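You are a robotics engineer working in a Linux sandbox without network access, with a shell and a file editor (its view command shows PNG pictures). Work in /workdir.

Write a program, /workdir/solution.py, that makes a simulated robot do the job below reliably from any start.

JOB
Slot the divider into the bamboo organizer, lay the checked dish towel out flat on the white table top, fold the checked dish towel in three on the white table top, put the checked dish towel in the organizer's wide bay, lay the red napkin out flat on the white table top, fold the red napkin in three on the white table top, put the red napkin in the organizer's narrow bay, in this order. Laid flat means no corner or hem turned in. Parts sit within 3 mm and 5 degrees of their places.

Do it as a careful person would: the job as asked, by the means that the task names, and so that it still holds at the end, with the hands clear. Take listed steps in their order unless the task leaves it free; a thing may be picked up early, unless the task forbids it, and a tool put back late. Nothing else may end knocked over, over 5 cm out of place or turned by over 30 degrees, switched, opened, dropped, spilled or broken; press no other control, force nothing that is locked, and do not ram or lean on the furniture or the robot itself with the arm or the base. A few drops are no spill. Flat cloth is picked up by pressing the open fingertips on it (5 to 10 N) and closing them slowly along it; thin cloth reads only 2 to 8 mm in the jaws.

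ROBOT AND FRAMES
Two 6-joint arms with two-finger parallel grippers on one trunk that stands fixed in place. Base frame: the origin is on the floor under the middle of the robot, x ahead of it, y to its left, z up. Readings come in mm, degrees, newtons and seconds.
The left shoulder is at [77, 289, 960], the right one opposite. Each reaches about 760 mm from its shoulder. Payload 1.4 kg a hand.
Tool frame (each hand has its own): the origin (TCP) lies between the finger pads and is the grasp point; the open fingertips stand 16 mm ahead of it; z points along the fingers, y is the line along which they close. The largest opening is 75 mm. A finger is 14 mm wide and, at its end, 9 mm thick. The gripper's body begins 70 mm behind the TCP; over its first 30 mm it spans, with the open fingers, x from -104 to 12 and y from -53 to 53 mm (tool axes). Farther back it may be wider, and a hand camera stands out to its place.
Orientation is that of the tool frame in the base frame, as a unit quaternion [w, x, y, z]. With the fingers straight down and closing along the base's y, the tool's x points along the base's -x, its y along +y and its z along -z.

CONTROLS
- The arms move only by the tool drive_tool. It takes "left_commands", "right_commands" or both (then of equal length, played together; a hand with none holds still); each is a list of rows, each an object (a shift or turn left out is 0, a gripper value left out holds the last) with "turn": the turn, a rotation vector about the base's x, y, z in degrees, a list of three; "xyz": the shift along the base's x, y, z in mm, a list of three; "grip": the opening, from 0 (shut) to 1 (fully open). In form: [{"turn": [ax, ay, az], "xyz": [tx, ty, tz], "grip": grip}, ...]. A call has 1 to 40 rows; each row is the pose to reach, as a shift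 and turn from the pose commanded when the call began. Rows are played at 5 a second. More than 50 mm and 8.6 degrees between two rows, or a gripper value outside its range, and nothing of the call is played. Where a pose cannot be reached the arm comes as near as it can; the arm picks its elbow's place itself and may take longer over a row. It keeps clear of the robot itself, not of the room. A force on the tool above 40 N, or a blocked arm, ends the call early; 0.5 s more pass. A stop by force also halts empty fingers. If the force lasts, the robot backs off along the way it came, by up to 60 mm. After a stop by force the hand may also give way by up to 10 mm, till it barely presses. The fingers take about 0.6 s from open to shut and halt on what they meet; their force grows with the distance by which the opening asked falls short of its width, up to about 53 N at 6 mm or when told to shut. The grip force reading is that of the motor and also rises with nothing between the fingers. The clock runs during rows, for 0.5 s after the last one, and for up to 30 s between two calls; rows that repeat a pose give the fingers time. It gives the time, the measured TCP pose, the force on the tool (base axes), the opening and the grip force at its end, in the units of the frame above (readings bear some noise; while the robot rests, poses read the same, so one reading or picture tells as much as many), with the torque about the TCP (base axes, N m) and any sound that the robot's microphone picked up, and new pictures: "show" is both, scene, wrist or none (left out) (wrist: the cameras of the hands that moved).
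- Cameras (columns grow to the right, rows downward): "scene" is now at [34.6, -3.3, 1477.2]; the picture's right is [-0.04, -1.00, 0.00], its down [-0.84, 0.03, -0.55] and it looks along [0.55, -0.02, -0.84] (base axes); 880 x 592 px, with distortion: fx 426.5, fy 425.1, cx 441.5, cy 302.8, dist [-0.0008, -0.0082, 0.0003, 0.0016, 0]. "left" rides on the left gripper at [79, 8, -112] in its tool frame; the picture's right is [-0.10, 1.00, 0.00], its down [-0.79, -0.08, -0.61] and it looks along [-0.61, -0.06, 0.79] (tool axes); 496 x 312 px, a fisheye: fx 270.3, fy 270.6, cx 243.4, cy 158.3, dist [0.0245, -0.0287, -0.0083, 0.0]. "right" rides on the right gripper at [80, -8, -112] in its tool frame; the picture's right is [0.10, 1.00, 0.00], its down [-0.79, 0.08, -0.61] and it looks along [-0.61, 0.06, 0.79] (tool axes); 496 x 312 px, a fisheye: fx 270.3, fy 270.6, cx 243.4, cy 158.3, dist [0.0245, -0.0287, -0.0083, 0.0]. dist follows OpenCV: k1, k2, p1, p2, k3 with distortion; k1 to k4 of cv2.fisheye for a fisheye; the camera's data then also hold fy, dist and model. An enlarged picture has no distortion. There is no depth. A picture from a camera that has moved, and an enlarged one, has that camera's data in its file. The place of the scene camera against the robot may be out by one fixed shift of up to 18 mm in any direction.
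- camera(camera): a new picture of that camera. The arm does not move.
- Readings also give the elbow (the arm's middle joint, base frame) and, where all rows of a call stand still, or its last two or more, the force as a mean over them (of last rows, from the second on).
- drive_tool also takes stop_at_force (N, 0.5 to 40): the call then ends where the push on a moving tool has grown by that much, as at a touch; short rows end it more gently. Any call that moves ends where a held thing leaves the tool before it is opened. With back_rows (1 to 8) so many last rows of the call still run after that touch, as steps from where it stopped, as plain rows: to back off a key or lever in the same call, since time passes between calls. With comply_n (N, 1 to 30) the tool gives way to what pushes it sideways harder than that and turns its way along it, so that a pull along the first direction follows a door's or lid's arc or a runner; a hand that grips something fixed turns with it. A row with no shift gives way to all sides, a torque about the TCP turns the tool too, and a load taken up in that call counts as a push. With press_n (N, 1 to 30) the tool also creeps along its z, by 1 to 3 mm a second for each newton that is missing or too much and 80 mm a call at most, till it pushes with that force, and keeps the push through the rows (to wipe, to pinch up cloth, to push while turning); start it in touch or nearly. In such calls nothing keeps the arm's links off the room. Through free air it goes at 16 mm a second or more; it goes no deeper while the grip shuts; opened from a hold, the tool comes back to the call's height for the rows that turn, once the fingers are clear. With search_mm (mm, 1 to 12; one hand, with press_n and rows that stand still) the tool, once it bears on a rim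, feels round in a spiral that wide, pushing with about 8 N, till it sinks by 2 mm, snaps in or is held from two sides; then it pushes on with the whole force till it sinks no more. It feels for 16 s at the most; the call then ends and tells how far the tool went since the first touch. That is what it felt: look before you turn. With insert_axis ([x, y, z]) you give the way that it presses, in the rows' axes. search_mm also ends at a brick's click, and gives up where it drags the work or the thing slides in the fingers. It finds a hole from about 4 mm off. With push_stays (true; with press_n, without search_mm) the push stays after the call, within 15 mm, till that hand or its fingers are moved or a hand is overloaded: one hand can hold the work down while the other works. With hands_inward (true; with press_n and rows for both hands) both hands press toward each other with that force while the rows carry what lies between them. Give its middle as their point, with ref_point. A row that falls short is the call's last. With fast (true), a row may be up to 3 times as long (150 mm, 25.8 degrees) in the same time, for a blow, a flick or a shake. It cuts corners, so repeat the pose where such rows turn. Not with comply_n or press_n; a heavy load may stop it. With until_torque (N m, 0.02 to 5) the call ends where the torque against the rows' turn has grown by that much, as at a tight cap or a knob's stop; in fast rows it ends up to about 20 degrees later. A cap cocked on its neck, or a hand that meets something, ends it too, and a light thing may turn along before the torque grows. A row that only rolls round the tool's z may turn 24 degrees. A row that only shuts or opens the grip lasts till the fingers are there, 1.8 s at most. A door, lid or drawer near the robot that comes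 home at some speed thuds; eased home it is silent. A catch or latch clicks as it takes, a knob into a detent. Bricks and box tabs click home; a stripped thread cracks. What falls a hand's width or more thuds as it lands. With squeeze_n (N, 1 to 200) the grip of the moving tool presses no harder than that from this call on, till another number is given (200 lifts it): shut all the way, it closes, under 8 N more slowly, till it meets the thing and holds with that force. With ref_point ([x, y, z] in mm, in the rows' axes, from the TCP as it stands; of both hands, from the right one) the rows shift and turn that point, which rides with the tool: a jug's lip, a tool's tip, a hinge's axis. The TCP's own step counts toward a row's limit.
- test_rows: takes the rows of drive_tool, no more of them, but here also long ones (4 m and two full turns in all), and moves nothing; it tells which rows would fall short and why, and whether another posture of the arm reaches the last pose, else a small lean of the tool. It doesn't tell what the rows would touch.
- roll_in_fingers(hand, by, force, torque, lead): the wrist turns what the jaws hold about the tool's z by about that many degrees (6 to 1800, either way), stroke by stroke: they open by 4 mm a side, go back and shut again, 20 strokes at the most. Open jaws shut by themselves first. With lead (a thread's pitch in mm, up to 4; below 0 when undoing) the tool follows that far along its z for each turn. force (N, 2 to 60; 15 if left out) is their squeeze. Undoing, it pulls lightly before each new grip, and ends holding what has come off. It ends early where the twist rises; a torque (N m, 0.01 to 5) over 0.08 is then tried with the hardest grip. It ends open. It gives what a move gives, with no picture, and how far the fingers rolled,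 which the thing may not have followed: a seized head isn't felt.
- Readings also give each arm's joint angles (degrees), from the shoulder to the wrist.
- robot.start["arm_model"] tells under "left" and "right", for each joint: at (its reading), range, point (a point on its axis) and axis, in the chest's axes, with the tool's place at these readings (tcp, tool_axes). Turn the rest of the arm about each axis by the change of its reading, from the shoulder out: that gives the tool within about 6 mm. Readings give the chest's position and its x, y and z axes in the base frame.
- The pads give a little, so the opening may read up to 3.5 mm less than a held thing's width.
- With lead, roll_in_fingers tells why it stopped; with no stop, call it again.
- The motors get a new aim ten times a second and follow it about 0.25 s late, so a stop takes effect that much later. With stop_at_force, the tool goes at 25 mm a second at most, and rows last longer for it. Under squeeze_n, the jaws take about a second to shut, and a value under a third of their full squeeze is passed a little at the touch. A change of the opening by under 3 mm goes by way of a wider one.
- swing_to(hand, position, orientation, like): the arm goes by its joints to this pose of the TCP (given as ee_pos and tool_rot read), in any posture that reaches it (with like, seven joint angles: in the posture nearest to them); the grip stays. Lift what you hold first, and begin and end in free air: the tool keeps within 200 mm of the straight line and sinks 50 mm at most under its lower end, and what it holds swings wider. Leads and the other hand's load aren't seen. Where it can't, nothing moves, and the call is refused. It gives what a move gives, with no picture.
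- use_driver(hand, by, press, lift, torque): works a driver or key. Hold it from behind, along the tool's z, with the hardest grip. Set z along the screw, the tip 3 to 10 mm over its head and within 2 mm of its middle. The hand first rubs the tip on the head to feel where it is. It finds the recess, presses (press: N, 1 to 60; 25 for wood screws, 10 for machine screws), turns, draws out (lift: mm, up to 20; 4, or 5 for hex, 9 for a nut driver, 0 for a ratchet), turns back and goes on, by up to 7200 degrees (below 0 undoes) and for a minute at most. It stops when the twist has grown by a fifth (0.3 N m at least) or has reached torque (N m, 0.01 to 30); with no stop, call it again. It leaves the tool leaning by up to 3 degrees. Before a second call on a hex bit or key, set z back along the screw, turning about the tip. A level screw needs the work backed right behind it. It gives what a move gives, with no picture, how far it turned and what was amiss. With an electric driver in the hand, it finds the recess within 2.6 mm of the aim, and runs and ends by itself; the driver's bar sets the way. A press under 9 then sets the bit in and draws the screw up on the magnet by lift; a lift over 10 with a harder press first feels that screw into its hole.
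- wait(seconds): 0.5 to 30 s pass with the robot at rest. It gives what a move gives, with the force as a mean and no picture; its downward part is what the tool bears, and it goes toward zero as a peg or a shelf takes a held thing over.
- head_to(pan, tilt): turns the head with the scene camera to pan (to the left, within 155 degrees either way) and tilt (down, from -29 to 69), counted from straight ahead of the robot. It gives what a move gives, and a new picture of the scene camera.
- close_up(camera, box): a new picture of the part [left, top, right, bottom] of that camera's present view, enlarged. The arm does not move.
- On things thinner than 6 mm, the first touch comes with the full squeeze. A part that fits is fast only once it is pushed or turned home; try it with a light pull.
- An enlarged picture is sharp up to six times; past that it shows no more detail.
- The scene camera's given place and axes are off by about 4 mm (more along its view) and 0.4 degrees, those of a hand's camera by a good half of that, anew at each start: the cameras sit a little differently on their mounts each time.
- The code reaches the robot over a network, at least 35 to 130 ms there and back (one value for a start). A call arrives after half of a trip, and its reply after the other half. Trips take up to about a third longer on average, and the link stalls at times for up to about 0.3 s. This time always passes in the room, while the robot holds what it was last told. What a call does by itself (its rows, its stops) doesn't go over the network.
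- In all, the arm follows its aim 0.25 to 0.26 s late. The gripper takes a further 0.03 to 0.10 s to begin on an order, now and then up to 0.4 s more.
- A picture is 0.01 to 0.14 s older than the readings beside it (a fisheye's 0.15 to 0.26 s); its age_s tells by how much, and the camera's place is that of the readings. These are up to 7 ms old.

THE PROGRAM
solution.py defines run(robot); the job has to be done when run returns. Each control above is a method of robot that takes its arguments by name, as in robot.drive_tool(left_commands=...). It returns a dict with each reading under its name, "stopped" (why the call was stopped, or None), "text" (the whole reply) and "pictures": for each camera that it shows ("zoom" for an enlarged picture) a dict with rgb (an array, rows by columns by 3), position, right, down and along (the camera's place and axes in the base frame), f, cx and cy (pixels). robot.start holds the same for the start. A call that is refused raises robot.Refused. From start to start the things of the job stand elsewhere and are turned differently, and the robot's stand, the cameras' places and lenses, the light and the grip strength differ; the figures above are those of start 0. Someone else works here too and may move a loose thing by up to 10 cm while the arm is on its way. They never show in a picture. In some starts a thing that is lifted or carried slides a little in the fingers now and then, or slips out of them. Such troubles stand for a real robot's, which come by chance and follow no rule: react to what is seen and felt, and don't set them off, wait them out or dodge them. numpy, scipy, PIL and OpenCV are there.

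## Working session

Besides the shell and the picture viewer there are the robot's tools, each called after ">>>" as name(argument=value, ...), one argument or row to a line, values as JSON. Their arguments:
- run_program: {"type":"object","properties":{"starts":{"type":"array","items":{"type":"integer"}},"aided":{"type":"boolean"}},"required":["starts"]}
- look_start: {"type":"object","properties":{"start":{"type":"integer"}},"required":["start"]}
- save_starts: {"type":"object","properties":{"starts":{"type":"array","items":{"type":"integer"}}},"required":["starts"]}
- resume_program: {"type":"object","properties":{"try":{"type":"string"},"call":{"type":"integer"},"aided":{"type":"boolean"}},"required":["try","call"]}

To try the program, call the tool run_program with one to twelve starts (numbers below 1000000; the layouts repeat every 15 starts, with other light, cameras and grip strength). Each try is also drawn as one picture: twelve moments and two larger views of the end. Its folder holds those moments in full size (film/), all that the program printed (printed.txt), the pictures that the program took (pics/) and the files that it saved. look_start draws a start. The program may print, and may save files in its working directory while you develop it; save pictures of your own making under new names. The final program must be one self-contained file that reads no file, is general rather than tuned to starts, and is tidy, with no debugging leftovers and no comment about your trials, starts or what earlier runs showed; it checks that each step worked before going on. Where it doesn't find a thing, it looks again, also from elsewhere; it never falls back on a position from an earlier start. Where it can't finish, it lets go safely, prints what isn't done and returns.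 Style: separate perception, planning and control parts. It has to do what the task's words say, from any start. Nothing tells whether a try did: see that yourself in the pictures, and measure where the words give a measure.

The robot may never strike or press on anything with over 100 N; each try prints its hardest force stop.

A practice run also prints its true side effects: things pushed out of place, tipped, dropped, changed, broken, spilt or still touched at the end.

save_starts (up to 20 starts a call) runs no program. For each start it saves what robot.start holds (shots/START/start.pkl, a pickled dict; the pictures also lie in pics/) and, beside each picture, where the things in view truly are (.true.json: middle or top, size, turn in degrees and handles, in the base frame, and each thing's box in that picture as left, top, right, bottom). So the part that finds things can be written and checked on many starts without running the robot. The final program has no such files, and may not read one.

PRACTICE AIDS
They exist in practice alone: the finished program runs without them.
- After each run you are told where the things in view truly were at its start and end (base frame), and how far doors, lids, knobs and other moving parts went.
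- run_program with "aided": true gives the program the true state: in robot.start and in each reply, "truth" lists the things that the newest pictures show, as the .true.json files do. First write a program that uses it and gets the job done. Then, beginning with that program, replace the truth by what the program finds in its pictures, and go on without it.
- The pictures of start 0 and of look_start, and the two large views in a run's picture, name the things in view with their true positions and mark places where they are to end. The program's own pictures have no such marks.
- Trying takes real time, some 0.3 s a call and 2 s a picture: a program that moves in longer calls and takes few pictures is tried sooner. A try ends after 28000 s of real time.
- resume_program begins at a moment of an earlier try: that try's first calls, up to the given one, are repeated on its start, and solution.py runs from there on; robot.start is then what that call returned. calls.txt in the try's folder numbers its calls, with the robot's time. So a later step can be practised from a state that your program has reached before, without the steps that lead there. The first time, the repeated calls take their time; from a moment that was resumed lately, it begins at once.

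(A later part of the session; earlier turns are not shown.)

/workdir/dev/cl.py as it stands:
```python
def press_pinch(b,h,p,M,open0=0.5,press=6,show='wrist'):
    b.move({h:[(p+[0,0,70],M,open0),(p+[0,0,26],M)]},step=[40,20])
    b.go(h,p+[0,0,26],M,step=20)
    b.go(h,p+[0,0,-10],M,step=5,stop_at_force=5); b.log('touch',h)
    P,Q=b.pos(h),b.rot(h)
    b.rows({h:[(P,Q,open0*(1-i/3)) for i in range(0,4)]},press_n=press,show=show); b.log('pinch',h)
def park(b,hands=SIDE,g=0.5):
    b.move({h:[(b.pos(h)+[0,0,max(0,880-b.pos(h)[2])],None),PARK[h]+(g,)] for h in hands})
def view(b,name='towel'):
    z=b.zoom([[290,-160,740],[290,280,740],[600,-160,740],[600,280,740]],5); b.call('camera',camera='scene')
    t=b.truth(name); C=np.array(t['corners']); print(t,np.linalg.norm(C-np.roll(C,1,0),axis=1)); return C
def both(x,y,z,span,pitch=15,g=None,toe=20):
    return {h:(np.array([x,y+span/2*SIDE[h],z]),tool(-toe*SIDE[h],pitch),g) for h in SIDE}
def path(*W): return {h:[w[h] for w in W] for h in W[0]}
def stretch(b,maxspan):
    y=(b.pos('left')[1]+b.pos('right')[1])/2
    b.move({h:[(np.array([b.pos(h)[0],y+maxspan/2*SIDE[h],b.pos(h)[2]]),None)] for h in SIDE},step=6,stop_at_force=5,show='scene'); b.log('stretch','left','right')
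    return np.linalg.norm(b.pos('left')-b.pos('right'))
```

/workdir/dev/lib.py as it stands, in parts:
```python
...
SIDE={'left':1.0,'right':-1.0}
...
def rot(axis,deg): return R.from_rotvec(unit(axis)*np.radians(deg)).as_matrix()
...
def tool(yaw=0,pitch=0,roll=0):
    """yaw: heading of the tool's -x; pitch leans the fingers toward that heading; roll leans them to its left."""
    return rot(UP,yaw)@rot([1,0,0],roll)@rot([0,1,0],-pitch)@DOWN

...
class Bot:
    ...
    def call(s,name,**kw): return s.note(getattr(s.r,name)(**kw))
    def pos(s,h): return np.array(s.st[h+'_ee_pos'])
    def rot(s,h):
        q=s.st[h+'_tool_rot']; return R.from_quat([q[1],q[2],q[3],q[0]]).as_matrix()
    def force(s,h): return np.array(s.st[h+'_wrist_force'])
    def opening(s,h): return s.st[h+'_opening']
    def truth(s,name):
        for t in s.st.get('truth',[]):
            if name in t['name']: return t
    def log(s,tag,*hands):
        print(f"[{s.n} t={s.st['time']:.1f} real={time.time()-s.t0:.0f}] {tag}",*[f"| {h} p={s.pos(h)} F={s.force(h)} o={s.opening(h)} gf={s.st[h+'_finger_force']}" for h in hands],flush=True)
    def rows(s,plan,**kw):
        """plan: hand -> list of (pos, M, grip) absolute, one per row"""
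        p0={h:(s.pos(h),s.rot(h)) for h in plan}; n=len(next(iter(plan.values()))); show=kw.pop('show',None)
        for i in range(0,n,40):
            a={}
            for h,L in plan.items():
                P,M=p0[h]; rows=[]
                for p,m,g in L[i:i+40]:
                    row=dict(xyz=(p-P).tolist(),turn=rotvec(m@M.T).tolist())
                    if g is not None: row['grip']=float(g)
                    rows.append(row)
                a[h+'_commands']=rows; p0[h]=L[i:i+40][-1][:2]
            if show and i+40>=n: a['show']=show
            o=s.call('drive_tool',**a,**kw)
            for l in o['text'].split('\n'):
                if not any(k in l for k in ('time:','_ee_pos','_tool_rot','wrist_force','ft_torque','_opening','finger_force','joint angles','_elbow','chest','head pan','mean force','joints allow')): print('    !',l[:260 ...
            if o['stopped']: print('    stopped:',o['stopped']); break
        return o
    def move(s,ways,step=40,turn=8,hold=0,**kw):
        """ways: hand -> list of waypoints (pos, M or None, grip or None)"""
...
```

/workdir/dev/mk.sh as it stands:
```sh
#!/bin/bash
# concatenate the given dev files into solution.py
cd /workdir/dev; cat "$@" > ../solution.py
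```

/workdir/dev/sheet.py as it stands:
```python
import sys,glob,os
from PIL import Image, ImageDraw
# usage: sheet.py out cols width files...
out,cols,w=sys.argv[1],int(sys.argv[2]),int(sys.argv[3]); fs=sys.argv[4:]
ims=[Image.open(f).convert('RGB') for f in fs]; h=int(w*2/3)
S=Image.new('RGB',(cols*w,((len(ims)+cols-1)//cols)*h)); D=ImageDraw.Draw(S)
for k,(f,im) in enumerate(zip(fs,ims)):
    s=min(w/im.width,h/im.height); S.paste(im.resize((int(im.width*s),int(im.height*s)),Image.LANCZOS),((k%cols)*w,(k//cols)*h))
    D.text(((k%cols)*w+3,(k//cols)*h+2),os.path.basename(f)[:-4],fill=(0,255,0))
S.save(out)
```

```bash
cd /workdir; d=$(ls -d runs/*/ | tail -1); cut -c1-250 $d/printed.txt; python3 dev/sheet.py dev/s.png 4 440 $(ls $d/pics/*.png | tail -n +3)
```

```text
[1 t=67.4 real=9] front | left p=[282.9 182.3 882.5] F=[-1.  -4.2  0.6] o=1.7 gf=37.6 | right p=[282.3 -81.2 879.4] F=[0.  4.2 1.4] o=6.8 gf=15.7
{'name': 'checked dish towel', 'centre': [258.0, 14.0, 778.0], 'corners': [[272.0, 186.0, 849.0], [222.0, -107.0, 809.0], [277.0, -143.0, 711.0], [301.0, 180.0, 874.0]], 'top_z': 889.0}
[2 t=71.2 real=18] laid | left p=[538.9 182.9 775.2] F=[-3.  -3.3  0.5] o=1.7 gf=37.8 | right p=[539.8 -82.6 775.6] F=[-3.6  2.5 -0.2] o=6.8 gf=15.2
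{'name': 'checked dish towel', 'centre': [436.0, 18.0, 748.0], 'corners': [[308.0, 207.0, 741.0], [336.0, -172.0, 741.0], [568.0, -71.0, 764.0], [558.0, 180.0, 770.0]], 'top_z': 787.0}
[3 t=73.3 real=22] laid | left p=[561.8 193.3 760.8] F=[ 1.8 -0.8  2.9] o=29.8 gf=0.6 | right p=[556.2 -96.1 758.8] F=[-3.3 -0.6  0.6] o=29.8 gf=0.5
{'name': 'checked dish towel', 'centre': [454.0, 14.0, 744.0], 'corners': [[328.0, 206.0, 741.0], [353.0, -172.0, 741.0], [587.0, -84.0, 745.0], [582.0, 178.0, 756.0]], 'top_z': 772.0} [256.  378.8 250.  262.3]
    ! stops so far: 1, the hardest at 48 N
    ! stopped in row 12 (right hand): the force on the tool passed its limit at 48 N (the readings are from after the stop); the commanded pose is now the measured one
    stopped: stopped in row 12 (right hand): the force on the tool passed its limit at 48 N (the readings are from after the stop); the commanded pose is now the measured one
    ! stops so far: 2, the hardest at 55 N
    ! stopped in row 2 (right hand): the force on the tool passed its limit at 55 N (the readings are from after the stop); the commanded pose is now the measured one
    stopped: stopped in row 2 (right hand): the force on the tool passed its limit at 55 N (the readings are from after the stop); the commanded pose is now the measured one
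    ! stops so far: 2, the hardest at 55 N
    ! stopped in row 2 (right hand): the force on the tool changed by as much as was asked; the commanded pose now lies on the row's line, as far along as the tool got
    stopped: stopped in row 2 (right hand): the force on the tool changed by as much as was asked; the commanded pose now lies on the row's line, as far along as the tool got
[9 t=84.0 real=35] touch | right p=[ 358.6 -162.5  801.1] F=[-1.3  0.4  1. ] o=37.7 gf=0.1
    ! stops so far: 2, the hardest at 55 N
[10 t=85.6 real=38] pinch | right p=[ 359.7 -167.6  800.8] F=[ 2.9 -0.2  7.2] o=0.0 gf=41.0
    ! stops so far: 2, the hardest at 55 N
    ! stops so far: 2, the hardest at 55 N
    ! stops so far: 2, the hardest at 55 N
    ! stopped in row 4 (left hand): the force on the tool changed by as much as was asked; the commanded pose now lies on the row's line, as far along as the tool got
    stopped: stopped in row 4 (left hand): the force on the tool changed by as much as was asked; the commanded pose now lies on the row's line, as far along as the tool got
[13 t=90.8 real=45] touch | left p=[341.8 192.1 757. ] F=[ 0.8 -0.9  1.9] o=37.9 gf=0.1
    ! stops so far: 2, the hardest at 55 N
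[14 t=92.6 real=49] pinch | left p=[338.6 191.8 756.5] F=[ 1.1 -0.7  7.8] o=0.9 gf=52.5
    ! stops so far: 2, the hardest at 55 N
[15 t=93.8 real=53] lift | left p=[342.  190.3 792.1] F=[ 0.1 -0.1 -1.6] o=0.9 gf=52.8 | right p=[ 359.8 -168.3  838.5] F=[ 1.   0.5 -1.2] o=0.0 gf=41.0
    ! stops so far: 2, the hardest at 55 N
{'name': 'checked dish towel', 'centre': [466.0, 173.0, 849.0], 'corners': [[316.0, 173.0, 741.0], [527.0, 12.0, 741.0], [573.0, 150.0, 767.0], [409.0, 260.0, 857.0]], 'top_z': 1056.0}
    ! stops so far: 2, the hardest at 55 N
    ! stopped in row 2 (right hand): the force on the tool changed by as much as was asked; the commanded pose now lies on the row's line, as far along as the tool got
    stopped: stopped in row 2 (right hand): the force on the tool changed by as much as was asked; the commanded pose now lies on the row's line, as far along as the tool got
[17 t=98.9 real=64] stretch | left p=[ 430.1  225.2 1059.8] F=[-1.3  1.4 -1.7] o=0.9 gf=52.7 | right p=[ 429.4 -123.6 1062.7] F=[-2.6 -1.9 -2.2] o=0.0 gf=40.4
span 348.8127577942068 {'name': 'checked dish towel', 'centre': [466.0, 175.0, 849.0], 'corners': [[316.0, 173.0, 741.0], [527.0, 13.0, 741.0], [572.0, 152.0, 767.0], [408.0, 256.0, 855.0]], 'top_z': 1055.0}
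    ! stops so far: 2, the hardest at 55 N
[18 t=102.7 real=71] front | left p=[279.5 221.3 881.9] F=[-0.7  0.1  1.8] o=0.8 gf=53.2 | right p=[ 279.6 -121.   880.2] F=[-0.8 -0.2 -0.4] o=0.0 gf=40.6
    ! stops so far: 2, the hardest at 55 N
[19 t=106.6 real=85] laid | left p=[541.3 220.5 776. ] F=[-1.9  0.   0.8] o=0.8 gf=52.7 | right p=[ 540.9 -121.4  774.9] F=[-4.1 -1.8 -0.2] o=0.0 gf=40.9
{'name': 'checked dish towel', 'centre': [455.0, 193.0, 751.0], 'corners': [[295.0, 155.0, 741.0], [523.0, 23.0, 741.0], [577.0, 228.0, 758.0], [414.0, 319.0, 771.0]], 'top_z': 780.0}
    ! stops so far: 2, the hardest at 55 N
[20 t=108.6 real=92] laid | left p=[561.1 220.3 763.1] F=[-3.8 -0.4  6. ] o=29.8 gf=0.1 | right p=[ 560.3 -120.3  761.1] F=[-3.1 -0.8  0.1] o=30.1 gf=0.0
    ! stops so far: 2, the hardest at 55 N
{'name': 'checked dish towel', 'centre': [466.0, 193.0, 749.0], 'corners': [[300.0, 163.0, 741.0], [518.0, 14.0, 741.0], [617.0, 261.0, 760.0], [422.0, 317.0, 771.0]], 'top_z': 778.0} [198.7 264.1 266.8 203.2]
```

View /workdir/dev/s.png

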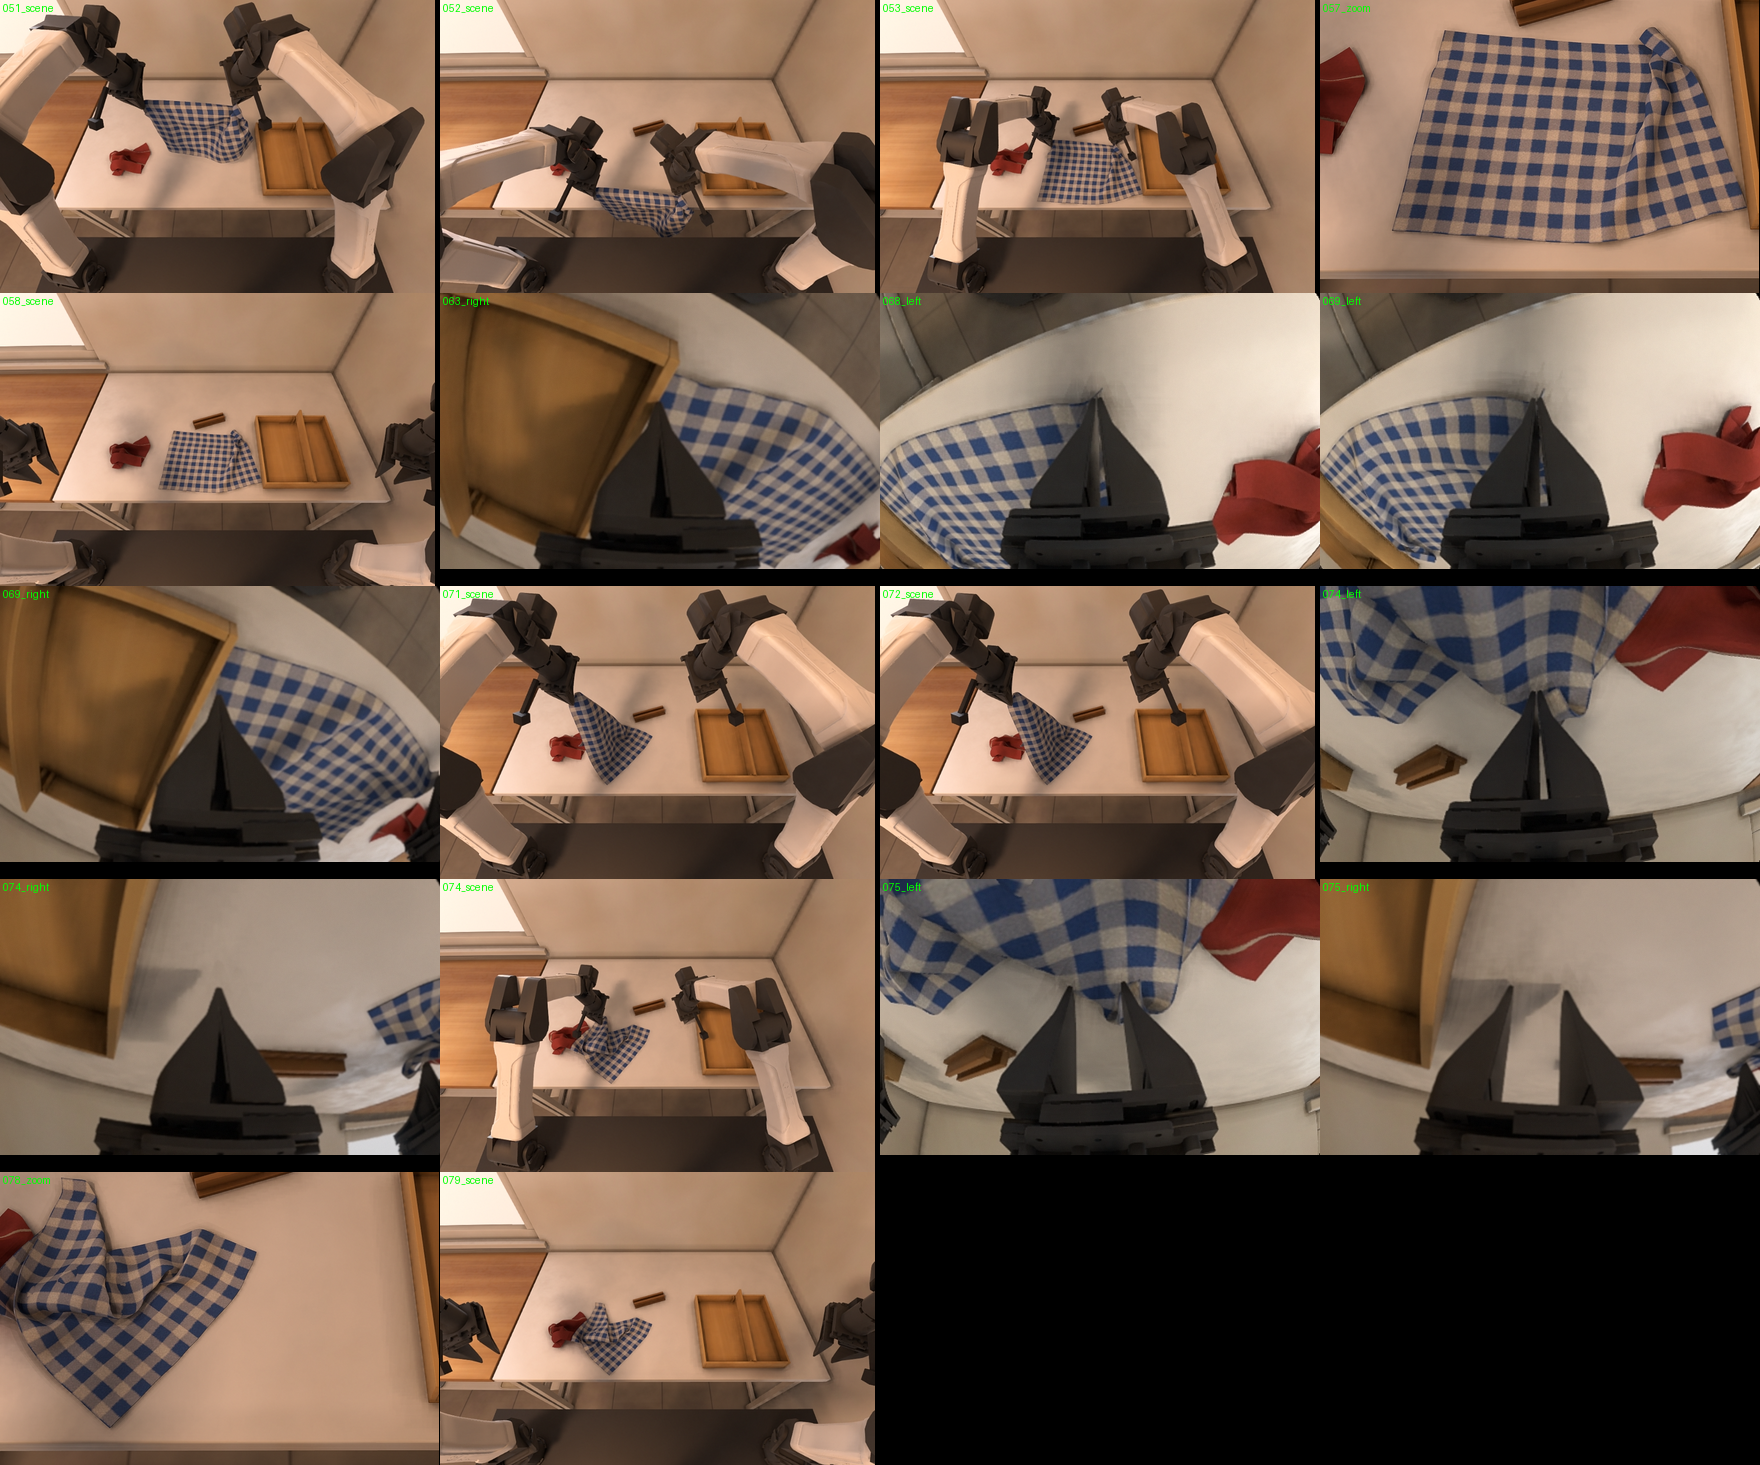

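```bash
cd /workdir; sed -i "s/'mean force','joints allow'))/'mean force','joints allow','stops so far','stopped in row'))/; s/print('    stopped:',o\['stopped'\]); break/print('    stopped:',o['stopped'][:90]) if 'as was asked' not in o['stopped'] else None; break/" dev/lib.py
cat > dev/show.sh <<'EOF'
#!/bin/bash
# show.sh cols width pattern [run]
cd /workdir; d=${4:-$(ls -d runs/*/ | tail -1)}; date; echo $d; cut -c1-260 $d/printed.txt | head -${HEAD:-70}
python3 dev/sheet.py dev/s.png $1 $2 $(ls $d/pics/*.png | grep -E "$3" | tail -n ${N:-16})
EOF
chmod +x dev/show.sh
cat > dev/e3.py <<'EOF'
def lay(b,yc,sp):
    b.move(path(both(400,yc,1040,sp,25),both(280,yc,1000,sp,10),both(280,yc,880,sp,10)),step=30,hold=2)
    b.move(path(both(380,yc,800,sp,15),both(540,yc,772,sp,20)),step=25)
    b.move(path(both(555,yc,760,sp,20)),step=10,hold=1); b.log('laid','left','right')
    b.call('camera',camera='left');b.call('camera',camera='right')
    b.move(path(both(555,yc,760,sp,20,0.4)),step=10,hold=2,show='wrist')
    park(b); return view(b)
def run(robot):
    b=Bot(robot)
    C=lay(b,95,266)
    near=np.argsort(C[:,0])[:2]; near=near[np.argsort(C[near,1])]
    for h,k in (('right',near[0]),('left',near[1])):
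        p=C[k]+[12,-10*SIDE[h],0]; p[2]=740
        M=tool(-20*SIDE[h],0)
        press_pinch(b,h,p,M)
    b.move({h:[(b.pos(h)+[0,0,40],None)] for h in SIDE},step=15,show='wrist'); b.log('lift','left','right')
    sp=np.linalg.norm(b.pos('left')-b.pos('right'))
    b.move(path(both(420,60,950,sp-20,15),both(430,60,1060,sp-20,25)),step=25,hold=3,show='scene'); print(b.truth('towel'))
    for s in (sp-10,sp,sp+10,sp+20,sp+30):
        b.move(path(both(430,60,1060,s,25)),hold=2); b.log(f'span {s:.0f} {np.linalg.norm(b.pos("left")-b.pos("right")):.0f}','left','right')
        if b.force('right')[1]-b.force('left')[1]>10: break
    sp=np.linalg.norm(b.pos('left')-b.pos('right'))-4
    C=lay(b,62,sp)
EOF
dev/mk.sh lib.py cl.py e3.py
```

```text
(no output)
```

>>> resume_program(
  try="004_start0",
  call=39,
  aided=true,
)

```text
start 0: the program ran to its end; ended at 113 s after 33 calls; force stops 0; side effects: none; picture: runs/006_start0/film.png
truly, at the start (base frame, mm): bamboo divider middle [633.0, 25.0, 772.0], turned -69.0 degrees; checked dish towel middle [470.0, 50.0, 759.0]; white table top top [635.0, -22.0, 740.0], turned 90.0 degrees; organizer's wide bay top [485.0, -260.0, 744.0], turned 0.0 degrees; red napkin middle [466.0, 354.0, 762.0]; organizer's narrow bay top [485.0, -406.0, 744.0], turned 0.0 degrees; bamboo organizer middle [485.0, -322.0, 762.0], turned 0.0 degrees; slotted rest middle [633.0, 25.0, 751.0], turned -69.0 degrees
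truly, at the end (base frame, mm): bamboo divider middle [486.0, -345.0, 790.0], turned 0.0 degrees; checked dish towel middle [465.0, 208.0, 752.0]; white table top top [635.0, -22.0, 740.0], turned 90.0 degrees; organizer's wide bay top [486.0, -260.0, 744.0], turned 0.0 degrees; red napkin middle [480.0, 353.0, 760.0]; organizer's narrow bay top [486.0, -406.0, 744.0], turned 0.0 degrees; bamboo organizer middle [486.0, -322.0, 762.0], turned 0.0 degrees
[3 t=71.2 real=21] laid | left p=[555.2 227.4 761.1] F=[-3.1 -2.9  1.6] o=1.8 gf=38.2 | right p=[554.8 -38.6 760.5] F=[-3.1  1.5  3.4] o=6.7 gf=16.0
    ! right hand out of reach, approached as far as the arm can: row 4 (row 4: the arm can't take that pose from this posture; short by 27.0 mm and 0.0 degrees)
{'name': 'checked dish towel', 'centre': [450.0, 59.0, 744.0], 'corners': [[324.0, 252.0, 742.0], [350.0, -131.0, 741.0], [585.0, -39.0, 747.0], [578.0, 221.0, 754.0]], 'top_z': 771.0} [256.2 383.9 252.4 260.2]
[12 t=79.2 real=42] touch | right p=[ 362.  -120.9  758.5] F=[ 0.8 -0.8  2.4] o=37.7 gf=0.1
[13 t=81.2 real=50] pinch | right p=[ 359.7 -119.8  757.7] F=[-0.3 -1.3  6.4] o=0.0 gf=40.3
[16 t=85.9 real=60] touch | left p=[335.5 241.8 756.4] F=[ 2.  -0.3  2.6] o=38.0 gf=0.1
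[17 t=87.9 real=66] pinch | left p=[333.5 241.7 756.1] F=[2.6 0.  9.3] o=1.1 gf=52.5
[18 t=89.2 real=72] lift | left p=[336.  242.  791.6] F=[ 1.  -0.2 -1.8] o=1.0 gf=53.1 | right p=[ 360.2 -120.   795.6] F=[ 0.   0.8 -1.5] o=0.0 gf=40.5
{'name': 'checked dish towel', 'centre': [463.0, 187.0, 848.0], 'corners': [[309.0, 167.0, 741.0], [539.0, 35.0, 741.0], [568.0, 197.0, 771.0], [401.0, 257.0, 858.0]], 'top_z': 1055.0}
[20 t=94.4 real=84] span 353 353 | left p=[ 429.8  236.2 1060.4] F=[-1.  -0.7 -0.8] o=1.0 gf=52.9 | right p=[ 429.6 -117.2 1060.9] F=[2.2 1.6 1.1] o=0.0 gf=41.2
[21 t=95.7 real=86] span 363 363 | left p=[ 429.8  241.5 1059.3] F=[ 2.7 -0.7  1.5] o=1.0 gf=52.9 | right p=[ 429.3 -121.9 1059.8] F=[2.4 1.1 1.2] o=0.0 gf=40.3
[22 t=96.9 real=89] span 373 374 | left p=[ 430.1  246.1 1059.9] F=[ 1.3 -0.1  0.1] o=1.0 gf=52.9 | right p=[ 429.4 -127.6 1060. ] F=[2.2 1.4 2.6] o=0.0 gf=41.0
[23 t=98.3 real=91] span 383 382 | left p=[ 430.4  251.3 1061.1] F=[ 3.  -0.7  1.8] o=1.0 gf=52.7 | right p=[ 431.5 -130.6 1061.1] F=[-1.3  0.1 -1.8] o=0.0 gf=40.9
[24 t=99.5 real=94] span 393 392 | left p=[ 429.8  256.1 1060.3] F=[ 2.  -0.1  0.3] o=1.0 gf=53.1 | right p=[ 428.6 -135.8 1059. ] F=[1.9 1.3 0.4] o=0.0 gf=40.8
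[27 t=107.2 real=118] laid | left p=[555.9 255.3 762.6] F=[-1.  -0.5  4.2] o=1.0 gf=53.0 | right p=[ 555.7 -133.1  760.4] F=[-4.  -1.4  0.7] o=0.0 gf=41.2
{'name': 'checked dish towel', 'centre': [465.0, 208.0, 752.0], 'corners': [[303.0, 174.0, 741.0], [538.0, 52.0, 741.0], [595.0, 270.0, 762.0], [419.0, 322.0, 757.0]], 'top_z': 794.0} [188.7 264.8 226.3 183.6]
```

```bash
cd /workdir; HEAD=0 N=20 dev/show.sh 4 440 .; cut -c1-250 $(ls -d runs/*/ | tail -1)/printed.txt | head -8
```

```text
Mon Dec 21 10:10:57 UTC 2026
runs/006_start0/
[3 t=71.2 real=21] laid | left p=[555.2 227.4 761.1] F=[-3.1 -2.9  1.6] o=1.8 gf=38.2 | right p=[554.8 -38.6 760.5] F=[-3.1  1.5  3.4] o=6.7 gf=16.0
    ! right hand out of reach, approached as far as the arm can: row 4 (row 4: the arm can't take that pose from this posture; short by 27.0 mm and 0.0 degrees)
{'name': 'checked dish towel', 'centre': [450.0, 59.0, 744.0], 'corners': [[324.0, 252.0, 742.0], [350.0, -131.0, 741.0], [585.0, -39.0, 747.0], [578.0, 221.0, 754.0]], 'top_z': 771.0} [256.2 383.9 252.4 260.2]
[12 t=79.2 real=42] touch | right p=[ 362.  -120.9  758.5] F=[ 0.8 -0.8  2.4] o=37.7 gf=0.1
[13 t=81.2 real=50] pinch | right p=[ 359.7 -119.8  757.7] F=[-0.3 -1.3  6.4] o=0.0 gf=40.3
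[16 t=85.9 real=60] touch | left p=[335.5 241.8 756.4] F=[ 2.  -0.3  2.6] o=38.0 gf=0.1
[17 t=87.9 real=66] pinch | left p=[333.5 241.7 756.1] F=[2.6 0.  9.3] o=1.1 gf=52.5
[18 t=89.2 real=72] lift | left p=[336.  242.  791.6] F=[ 1.  -0.2 -1.8] o=1.0 gf=53.1 | right p=[ 360.2 -120.   795.6] F=[ 0.   0.8 -1.5] o=0.0 gf=40.5
```

View /workdir/dev/s.png

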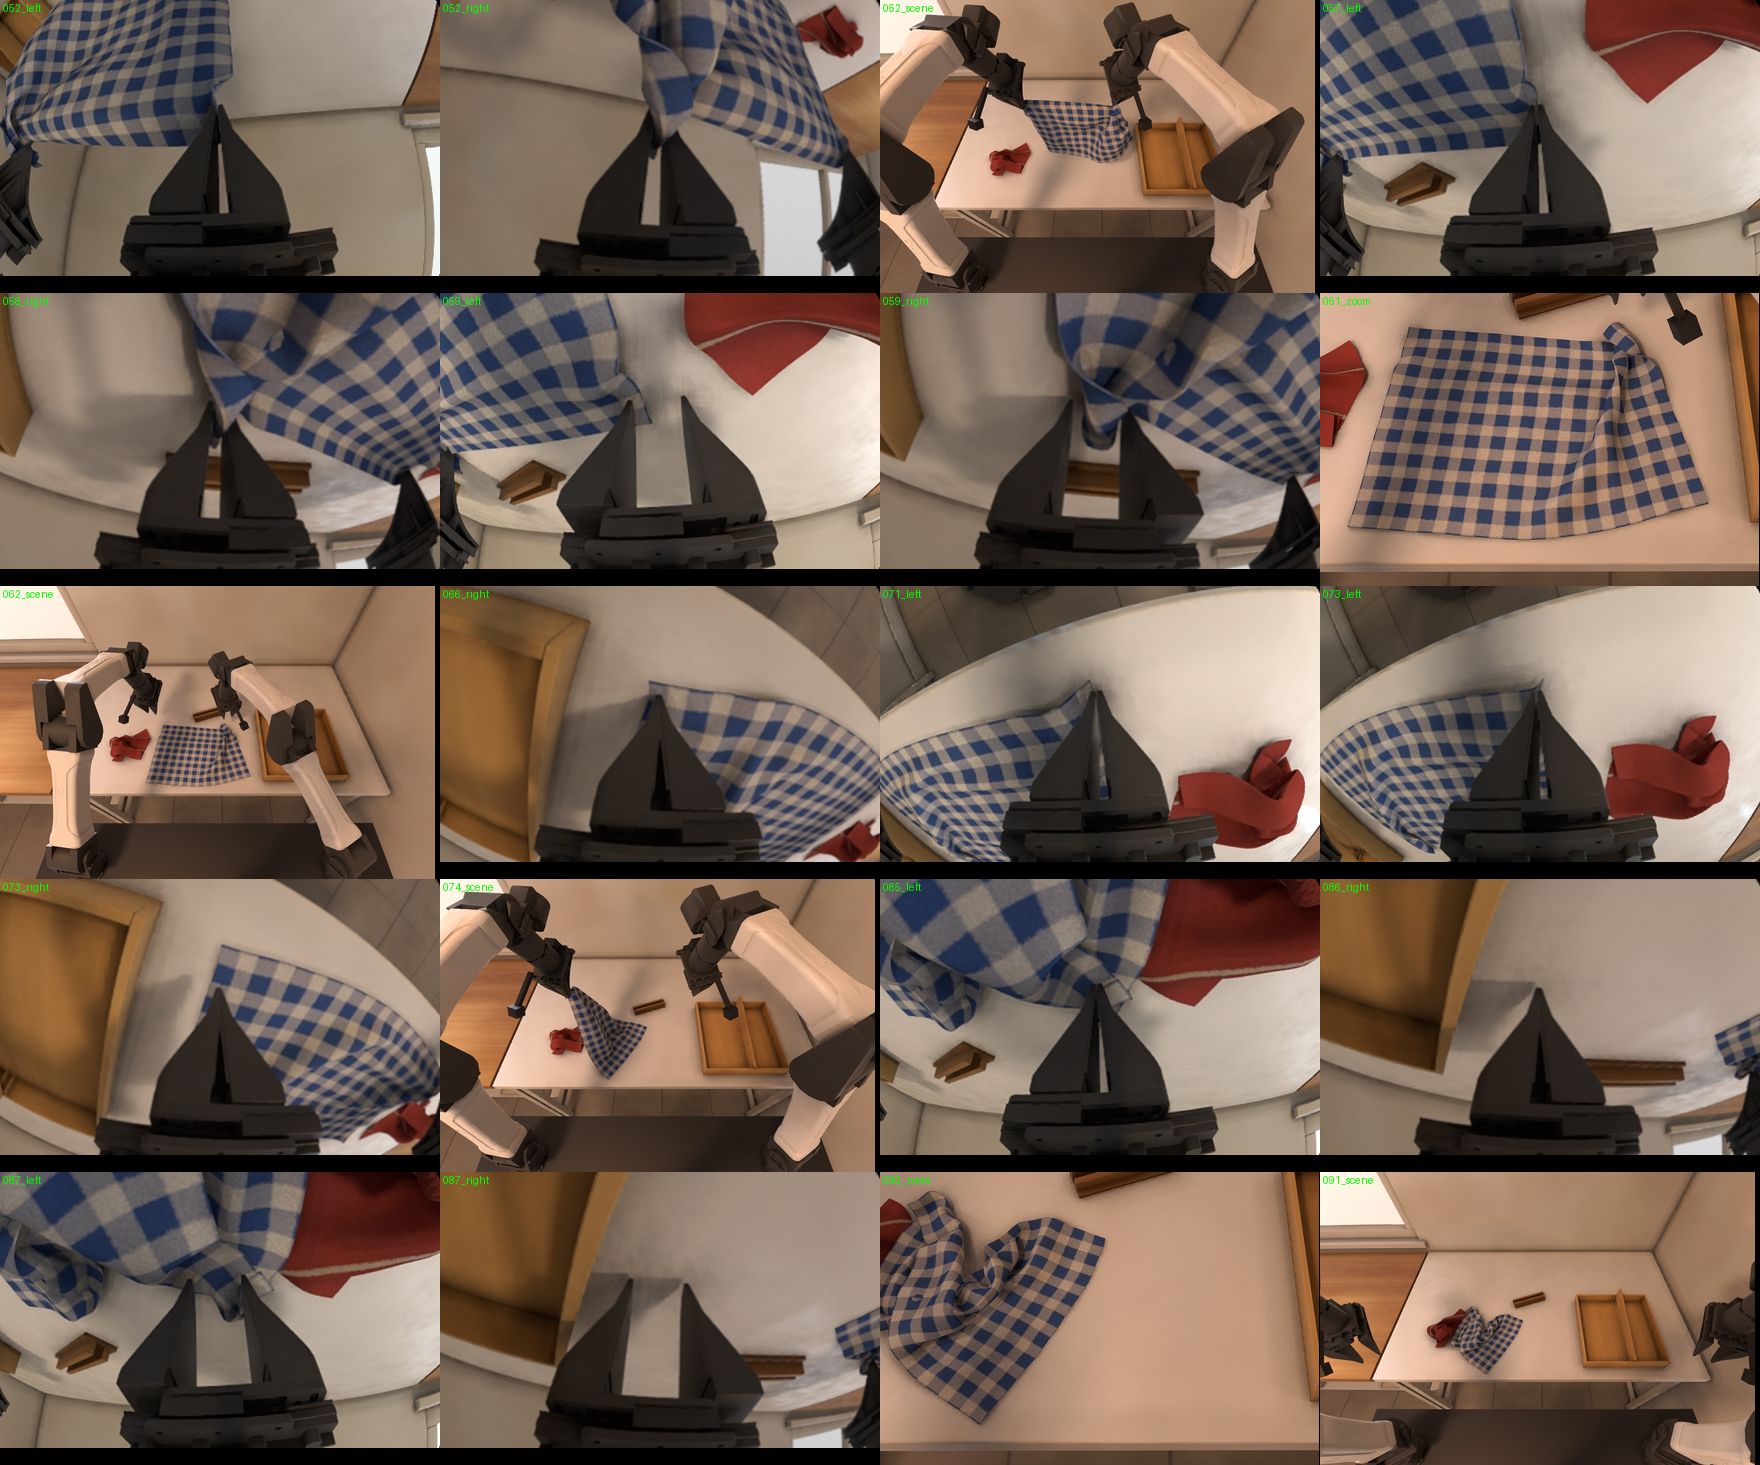

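```bash
cd /workdir; sed -n 38,50p runs/006_start0/calls.txt; cat > dev/e4.py <<'EOF'
def run(robot):
    b=Bot(robot)
    b.move({h:[(np.array([420,60+170*SIDE[h],850]),tool(-20*SIDE[h],0),0.5)] for h in SIDE})
    def trial(P,yaw,roll,o0,press,nrows=3):
        M={h:tool(yaw[h],0,roll[h]) for h in P}
        b.move({h:[(np.r_[P[h],790],M[h],o0),(np.r_[P[h],762],M[h])] for h in P},step=[40,15])
        cur={h:(b.pos(h),b.rot(h)) for h in P}
        b.rows({h:[cur[h]+(None,)]*5 for h in P},press_n=press)
        z={h:b.pos(h)[2] for h in P}; tq={h:b.st[h+'_ft_torque'] for h in P}; F={h:b.force(h) for h in P}
        cur={h:(b.pos(h),b.rot(h)) for h in P}
        b.rows({h:[cur[h]+(o0*(1-i/nrows),) for i in range(1,nrows+1)] for h in P},press_n=press)
        z2={h:b.pos(h) for h in P}
        b.move({h:[(b.pos(h)+[0,0,25],None)] for h in P},step=15)
        print(f't={b.st["time"]:.0f} o0={o0} press={press}',*[f'| {h} roll={roll[h]} z={z[h]:.1f} z2={z2[h][2]:.1f} Fz={F[h][2]} tq={tq[h]} open={b.opening(h)} gf={b.st[h+"_finger_force"]}' for h in P],flush=True)
        b.move({h:[(z2[h]+[0,0,3],None),(z2[h]+[0,0,3],None,o0),(z2[h]+[0,0,30],None)] for h in P},step=15)
    yaw={'left':0,'right':0}
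    print('both on cloth')
    for r in (-8,-4,0,4,8):
        trial({'left':[400,200],'right':[400,-70]},yaw,{'left':r,'right':r},0.5,8)
    b.call('camera',camera='scene'); C=np.array(b.truth('towel')['corners']); print(C)
    print('straddle')
    for r in (-8,-4,0,4,8):
        b.call('camera',camera='scene'); C=np.array(b.truth('towel')['corners'])
        near=np.argsort(C[:,0])[:2]; near=near[np.argsort(C[near,1])]
        trial({'left':C[near[1],:2]+[14,-10],'right':C[near[0],:2]+[14,12]},yaw,{'left':r,'right':r},0.5,8)
    park(b); view(b)
EOF
sed -i "s/b.pos(h)+\[0,0,max(0,880-b.pos(h)\[2\])\]/b.pos(h)+[-20,0,max(0,840-b.pos(h)[2])]/" dev/cl.py; dev/mk.sh lib.py cl.py e4.py
```

```text
38 66.0 s drive_tool
39 63.1 s drive_tool
40 66.6 s drive_tool
41 69.8 s drive_tool
42 71.2 s drive_tool
43 71.4 s camera
44 71.5 s camera
45 72.7 s drive_tool
46 74.2 s drive_tool
47 74.3 s close_up
48 74.5 s camera
49 76.9 s drive_tool
50 77.8 s drive_tool
```

>>> resume_program(
  try="006_start0",
  call=48,
  aided=true,
)

```text
start 0: the program ran to its end; ended at 184 s after 60 calls; force stops 0; side effects: none; picture: runs/007_start0/film.png
truly, at the start (base frame, mm): bamboo divider middle [633.0, 25.0, 772.0], turned -69.0 degrees; checked dish towel middle [470.0, 50.0, 759.0]; white table top top [635.0, -22.0, 740.0], turned 90.0 degrees; organizer's wide bay top [485.0, -260.0, 744.0], turned 0.0 degrees; red napkin middle [466.0, 354.0, 762.0]; organizer's narrow bay top [485.0, -406.0, 744.0], turned 0.0 degrees; bamboo organizer middle [485.0, -322.0, 762.0], turned 0.0 degrees; slotted rest middle [633.0, 25.0, 751.0], turned -69.0 degrees
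truly, at the end (base frame, mm): bamboo divider middle [483.0, -348.0, 790.0], turned 1.0 degrees; checked dish towel middle [416.0, 51.0, 741.0]; white table top top [635.0, -22.0, 740.0], turned 90.0 degrees; organizer's wide bay top [481.0, -263.0, 744.0], turned 1.0 degrees; red napkin middle [466.0, 354.0, 762.0]; organizer's narrow bay top [484.0, -409.0, 744.0], turned 1.0 degrees; bamboo organizer middle [482.0, -325.0, 762.0], turned 1.0 degrees
both on cloth
t=82 o0=0.5 press=8 | left roll=-8 z=758.5 z2=755.4 Fz=8.6 tq=[0.21, -0.04, -0.03] open=0.1 gf=41.4 | right roll=-8 z=761.2 z2=758.6 Fz=9.0 tq=[0.24, -0.01, -0.03] open=0.0 gf=41.2
t=90 o0=0.5 press=8 | left roll=-4 z=757.6 z2=755.4 Fz=11.3 tq=[0.24, -0.02, -0.05] open=0.0 gf=40.3 | right roll=-4 z=759.5 z2=757.8 Fz=9.9 tq=[0.16, 0.02, -0.06] open=0.1 gf=40.8
    stopped: stopped in row 2 (left hand): the held thing left the tool; the commanded pose is now the 
t=99 o0=0.5 press=8 | left roll=0 z=755.9 z2=755.5 Fz=9.7 tq=[0.16, 0.02, -0.03] open=0.0 gf=40.9 | right roll=0 z=757.2 z2=757.4 Fz=9.9 tq=[0.15, 0.01, 0.03] open=1.8 gf=52.9
t=116 o0=0.5 press=8 | left roll=4 z=757.0 z2=756.0 Fz=11.0 tq=[-0.22, -0.09, 0.05] open=0.2 gf=0.1 | right roll=4 z=758.7 z2=758.3 Fz=8.8 tq=[-0.23, -0.01, 0.02] open=2.6 gf=5.4
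t=128 o0=0.5 press=8 | left roll=8 z=759.8 z2=757.5 Fz=11.4 tq=[-0.27, -0.03, 0.02] open=0.0 gf=40.7 | right roll=8 z=760.2 z2=758.1 Fz=9.1 tq=[-0.23, -0.03, -0.01] open=2.0 gf=53.3
[[ 305.  222.  744.]
 [ 325. -143.  741.]
 [ 581.  -94.  741.]
 [ 563.  222.  755.]]
straddle
t=138 o0=0.5 press=8 | left roll=-8 z=756.8 z2=754.7 Fz=13.2 tq=[0.28, -0.07, -0.04] open=1.2 gf=53.0 | right roll=-8 z=761.1 z2=758.3 Fz=9.6 tq=[0.2, -0.02, -0.03] open=0.0 gf=41.4
    stopped: stopped in row 2 (left hand): the held thing left the tool; the commanded pose is now the 
t=146 o0=0.5 press=8 | left roll=-4 z=756.2 z2=755.6 Fz=12.3 tq=[0.24, -0.05, -0.07] open=0.0 gf=40.6 | right roll=-4 z=771.5 z2=772.5 Fz=9.9 tq=[-0.38, 0.04, 0.04] open=0.1 gf=41.3
t=158 o0=0.5 press=8 | left roll=0 z=755.2 z2=755.5 Fz=11.9 tq=[-0.15, -0.09, 0.01] open=1.6 gf=52.8 | right roll=0 z=757.1 z2=756.8 Fz=9.8 tq=[0.21, 0.02, -0.07] open=2.1 gf=8.6
t=171 o0=0.5 press=8 | left roll=4 z=757.8 z2=756.1 Fz=12.6 tq=[-0.3, -0.12, 0.05] open=1.7 gf=53.3 | right roll=4 z=757.0 z2=756.6 Fz=10.6 tq=[-0.21, -0.04, 0.0] open=1.9 gf=52.6
t=179 o0=0.5 press=8 | left roll=8 z=760.4 z2=758.1 Fz=10.2 tq=[-0.24, -0.06, 0.01] open=0.1 gf=41.0 | right roll=8 z=760.0 z2=757.7 Fz=9.3 tq=[-0.26, -0.04, 0.01] open=0.0 gf=35.9
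{'name': 'checked dish towel', 'centre': [416.0, 51.0, 741.0], 'corners': [[280.0, 234.0, 741.0], [300.0, -141.0, 741.0], [551.0, -132.0, 741.0], [535.0, 239.0, 755.0]], 'top_z': 755.0} [255.4 375.5 251.2 371.6]
```

```bash
cd /workdir; cat > dev/e4.py <<'EOF'
def run(robot):
    b=Bot(robot)
    b.move({h:[(np.array([420,60+170*SIDE[h],850]),tool(-20*SIDE[h],0),0.5)] for h in SIDE})
    def trial(P,yaw,roll,o0,press,nrows=3,pics=False,jig=0,**kw):
        M={h:tool(yaw[h],0,roll[h]) for h in P}
        b.move({h:[(np.r_[P[h],790],M[h],o0),(np.r_[P[h],762],M[h])] for h in P},step=[40,15])
        cur={h:(b.pos(h),b.rot(h)) for h in P}
        b.rows({h:[cur[h]+(None,)]*4 for h in P},press_n=press)
        z={h:b.pos(h)[2] for h in P}; tq={h:b.st[h+'_ft_torque'][0] for h in P}; F={h:b.force(h) for h in P}
        cur={h:(b.pos(h),b.rot(h)) for h in P}; t0=b.st['time']
        if pics:
            for i in range(1,nrows+1):
                b.rows({h:[(b.pos(h),b.rot(h),o0*(1-i/nrows))] for h in P},press_n=press)
                b.call('close_up',camera='left',box=[140,60,350,200])
        else:
            b.rows({h:[(cur[h][0]+[0,0,-0.05*i*jig],cur[h][1],o0*(1-i/nrows)) for i in range(1,nrows+1)] for h in P},press_n=press,**kw)
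        t1=b.st['time']
        z2={h:b.pos(h) for h in P}; o1={h:b.opening(h) for h in P}
        b.move({h:[(b.pos(h)+[0,0,25],None)] for h in P},step=15,**({'squeeze_n':200} if kw else {}))
        print(f'dt={t1-t0:.1f} o0={o0} press={press} n={nrows} jig={jig} {kw}',*[f'| {h} roll={roll[h]} z={z[h]:.1f} z2={z2[h][2]:.1f} Fz={F[h][2]} tq={tq[h]} open={o1[h]} {b.opening(h)}' for h in P],flush=True)
        b.move({h:[(z2[h]+[0,0,3],None)] for h in P},step=15)
        b.move({h:[(None,None,o0),(z2[h]+[0,0,30],None)] for h in P},step=15)
    yaw={'left':0,'right':0}; r={'left':0.5,'right':2}
    P={'left':[400,190],'right':[400,-60]}
    trial(P,yaw,r,0.5,8,4,pics=True)
    trial(P,yaw,r,0.5,8,8)
    trial(P,yaw,r,0.5,8,10,jig=1)
    trial(P,yaw,r,0.5,8,1,squeeze_n=6)
    trial(P,yaw,r,1.0,8,3)
    trial(P,yaw,r,1.0,8,15,jig=1)
    trial(P,yaw,r,0.5,4,3)
    trial(P,yaw,r,0.5,14,3)
    trial(P,yaw,r,0.3,8,6,jig=1)
    P={'left':[330,190],'right':[340,-60]}
    trial(P,yaw,r,0.5,8,3)
    trial(P,yaw,r,0.5,8,10,jig=1)
    park(b); view(b)
EOF
dev/mk.sh lib.py cl.py e4.py
```

```text
(no output)
```

>>> resume_program(
  try="006_start0",
  call=48,
  aided=true,
)

```text
start 0: the program ran to its end; ended at 200 s after 77 calls; force stops 0; side effects: none; picture: runs/008_start0/film.png
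truly, at the start (base frame, mm): bamboo divider middle [633.0, 25.0, 772.0], turned -69.0 degrees; checked dish towel middle [470.0, 50.0, 759.0]; white table top top [635.0, -22.0, 740.0], turned 90.0 degrees; organizer's wide bay top [485.0, -260.0, 744.0], turned 0.0 degrees; red napkin middle [466.0, 354.0, 762.0]; organizer's narrow bay top [485.0, -406.0, 744.0], turned 0.0 degrees; bamboo organizer middle [485.0, -322.0, 762.0], turned 0.0 degrees; slotted rest middle [633.0, 25.0, 751.0], turned -69.0 degrees
truly, at the end (base frame, mm): bamboo divider middle [486.0, -345.0, 790.0], turned 0.0 degrees; checked dish towel middle [422.0, 91.0, 744.0]; white table top top [635.0, -22.0, 740.0], turned 90.0 degrees; organizer's wide bay top [486.0, -260.0, 744.0], turned 0.0 degrees; red napkin middle [466.0, 354.0, 762.0]; organizer's narrow bay top [486.0, -406.0, 744.0], turned 0.0 degrees; bamboo organizer middle [486.0, -322.0, 762.0], turned 0.0 degrees
dt=13.7 o0=0.5 press=8 n=4 jig=0 {} | left roll=0.5 z=755.8 z2=756.0 Fz=11.9 tq=0.23 open=0.0 0.0 | right roll=2 z=758.4 z2=757.7 Fz=10.7 tq=-0.21 open=0.0 0.0
dt=4.5 o0=0.5 press=8 n=8 jig=0 {} | left roll=0.5 z=755.6 z2=755.5 Fz=11.6 tq=0.24 open=1.9 1.9 | right roll=2 z=758.4 z2=757.5 Fz=8.7 tq=-0.26 open=0.0 0.0
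dt=8.0 o0=0.5 press=8 n=10 jig=1 {} | left roll=0.5 z=755.3 z2=755.6 Fz=11.8 tq=0.08 open=2.0 2.0 | right roll=2 z=758.2 z2=758.0 Fz=10.0 tq=-0.22 open=0.1 0.1
dt=3.8 o0=0.5 press=8 n=1 jig=0 {'squeeze_n': 6} | left roll=0.5 z=755.5 z2=755.7 Fz=11.9 tq=0.24 open=2.5 2.0 | right roll=2 z=758.6 z2=757.9 Fz=9.7 tq=-0.25 open=0.2 0.2
dt=7.3 o0=1.0 press=8 n=3 jig=0 {} | left roll=0.5 z=755.8 z2=755.7 Fz=11.5 tq=0.31 open=3.2 3.0 | right roll=2 z=757.5 z2=757.2 Fz=11.5 tq=-0.46 open=3.9 2.8
    stopped: stopped in row 5 (left hand): the held thing left the tool; the commanded pose is now the 
dt=2.0 o0=1.0 press=8 n=15 jig=1 {} | left roll=0.5 z=754.6 z2=756.1 Fz=9.5 tq=-0.18 open=50.5 50.5 | right roll=2 z=757.4 z2=758.1 Fz=10.1 tq=-0.48 open=49.8 49.8
dt=1.8 o0=0.5 press=4 n=3 jig=0 {} | left roll=0.5 z=757.7 z2=756.5 Fz=1.2 tq=-0.01 open=2.6 2.6 | right roll=2 z=759.6 z2=758.6 Fz=0.9 tq=-0.06 open=2.3 2.3
    stopped: stopped in row 2 (right hand): the held thing left the tool; the commanded pose is now the
dt=1.8 o0=0.5 press=14 n=3 jig=0 {} | left roll=0.5 z=754.8 z2=757.0 Fz=16.3 tq=0.25 open=12.5 11.8 | right roll=2 z=757.4 z2=759.1 Fz=17.1 tq=-0.36 open=15.5 12.4
dt=2.2 o0=0.3 press=8 n=6 jig=1 {} | left roll=0.5 z=755.6 z2=756.1 Fz=10.5 tq=0.1 open=2.4 2.4 | right roll=2 z=758.0 z2=758.0 Fz=9.8 tq=-0.19 open=1.2 1.2
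dt=2.4 o0=0.5 press=8 n=3 jig=0 {} | left roll=0.5 z=757.1 z2=758.5 Fz=11.0 tq=0.16 open=3.6 3.6 | right roll=2 z=757.7 z2=758.6 Fz=12.4 tq=-0.23 open=2.3 2.3
    stopped: stopped in row 9 (right hand): the held thing left the tool; the commanded pose is now the
dt=2.8 o0=0.5 press=8 n=10 jig=1 {} | left roll=0.5 z=756.1 z2=757.0 Fz=9.5 tq=0.19 open=9.0 4.2 | right roll=2 z=758.2 z2=759.6 Fz=12.2 tq=-0.21 open=3.5 3.2
{'name': 'checked dish towel', 'centre': [422.0, 91.0, 744.0], 'corners': [[279.0, 187.0, 740.0], [312.0, -73.0, 741.0], [569.0, -79.0, 741.0], [502.0, 281.0, 754.0]], 'top_z': 776.0} [242.4 262.1 257.1 366.4]
```

```bash
cd /workdir; HEAD=0 N=6 dev/show.sh 3 440 zoom
```

```text
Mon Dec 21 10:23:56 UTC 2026
runs/008_start0/
```

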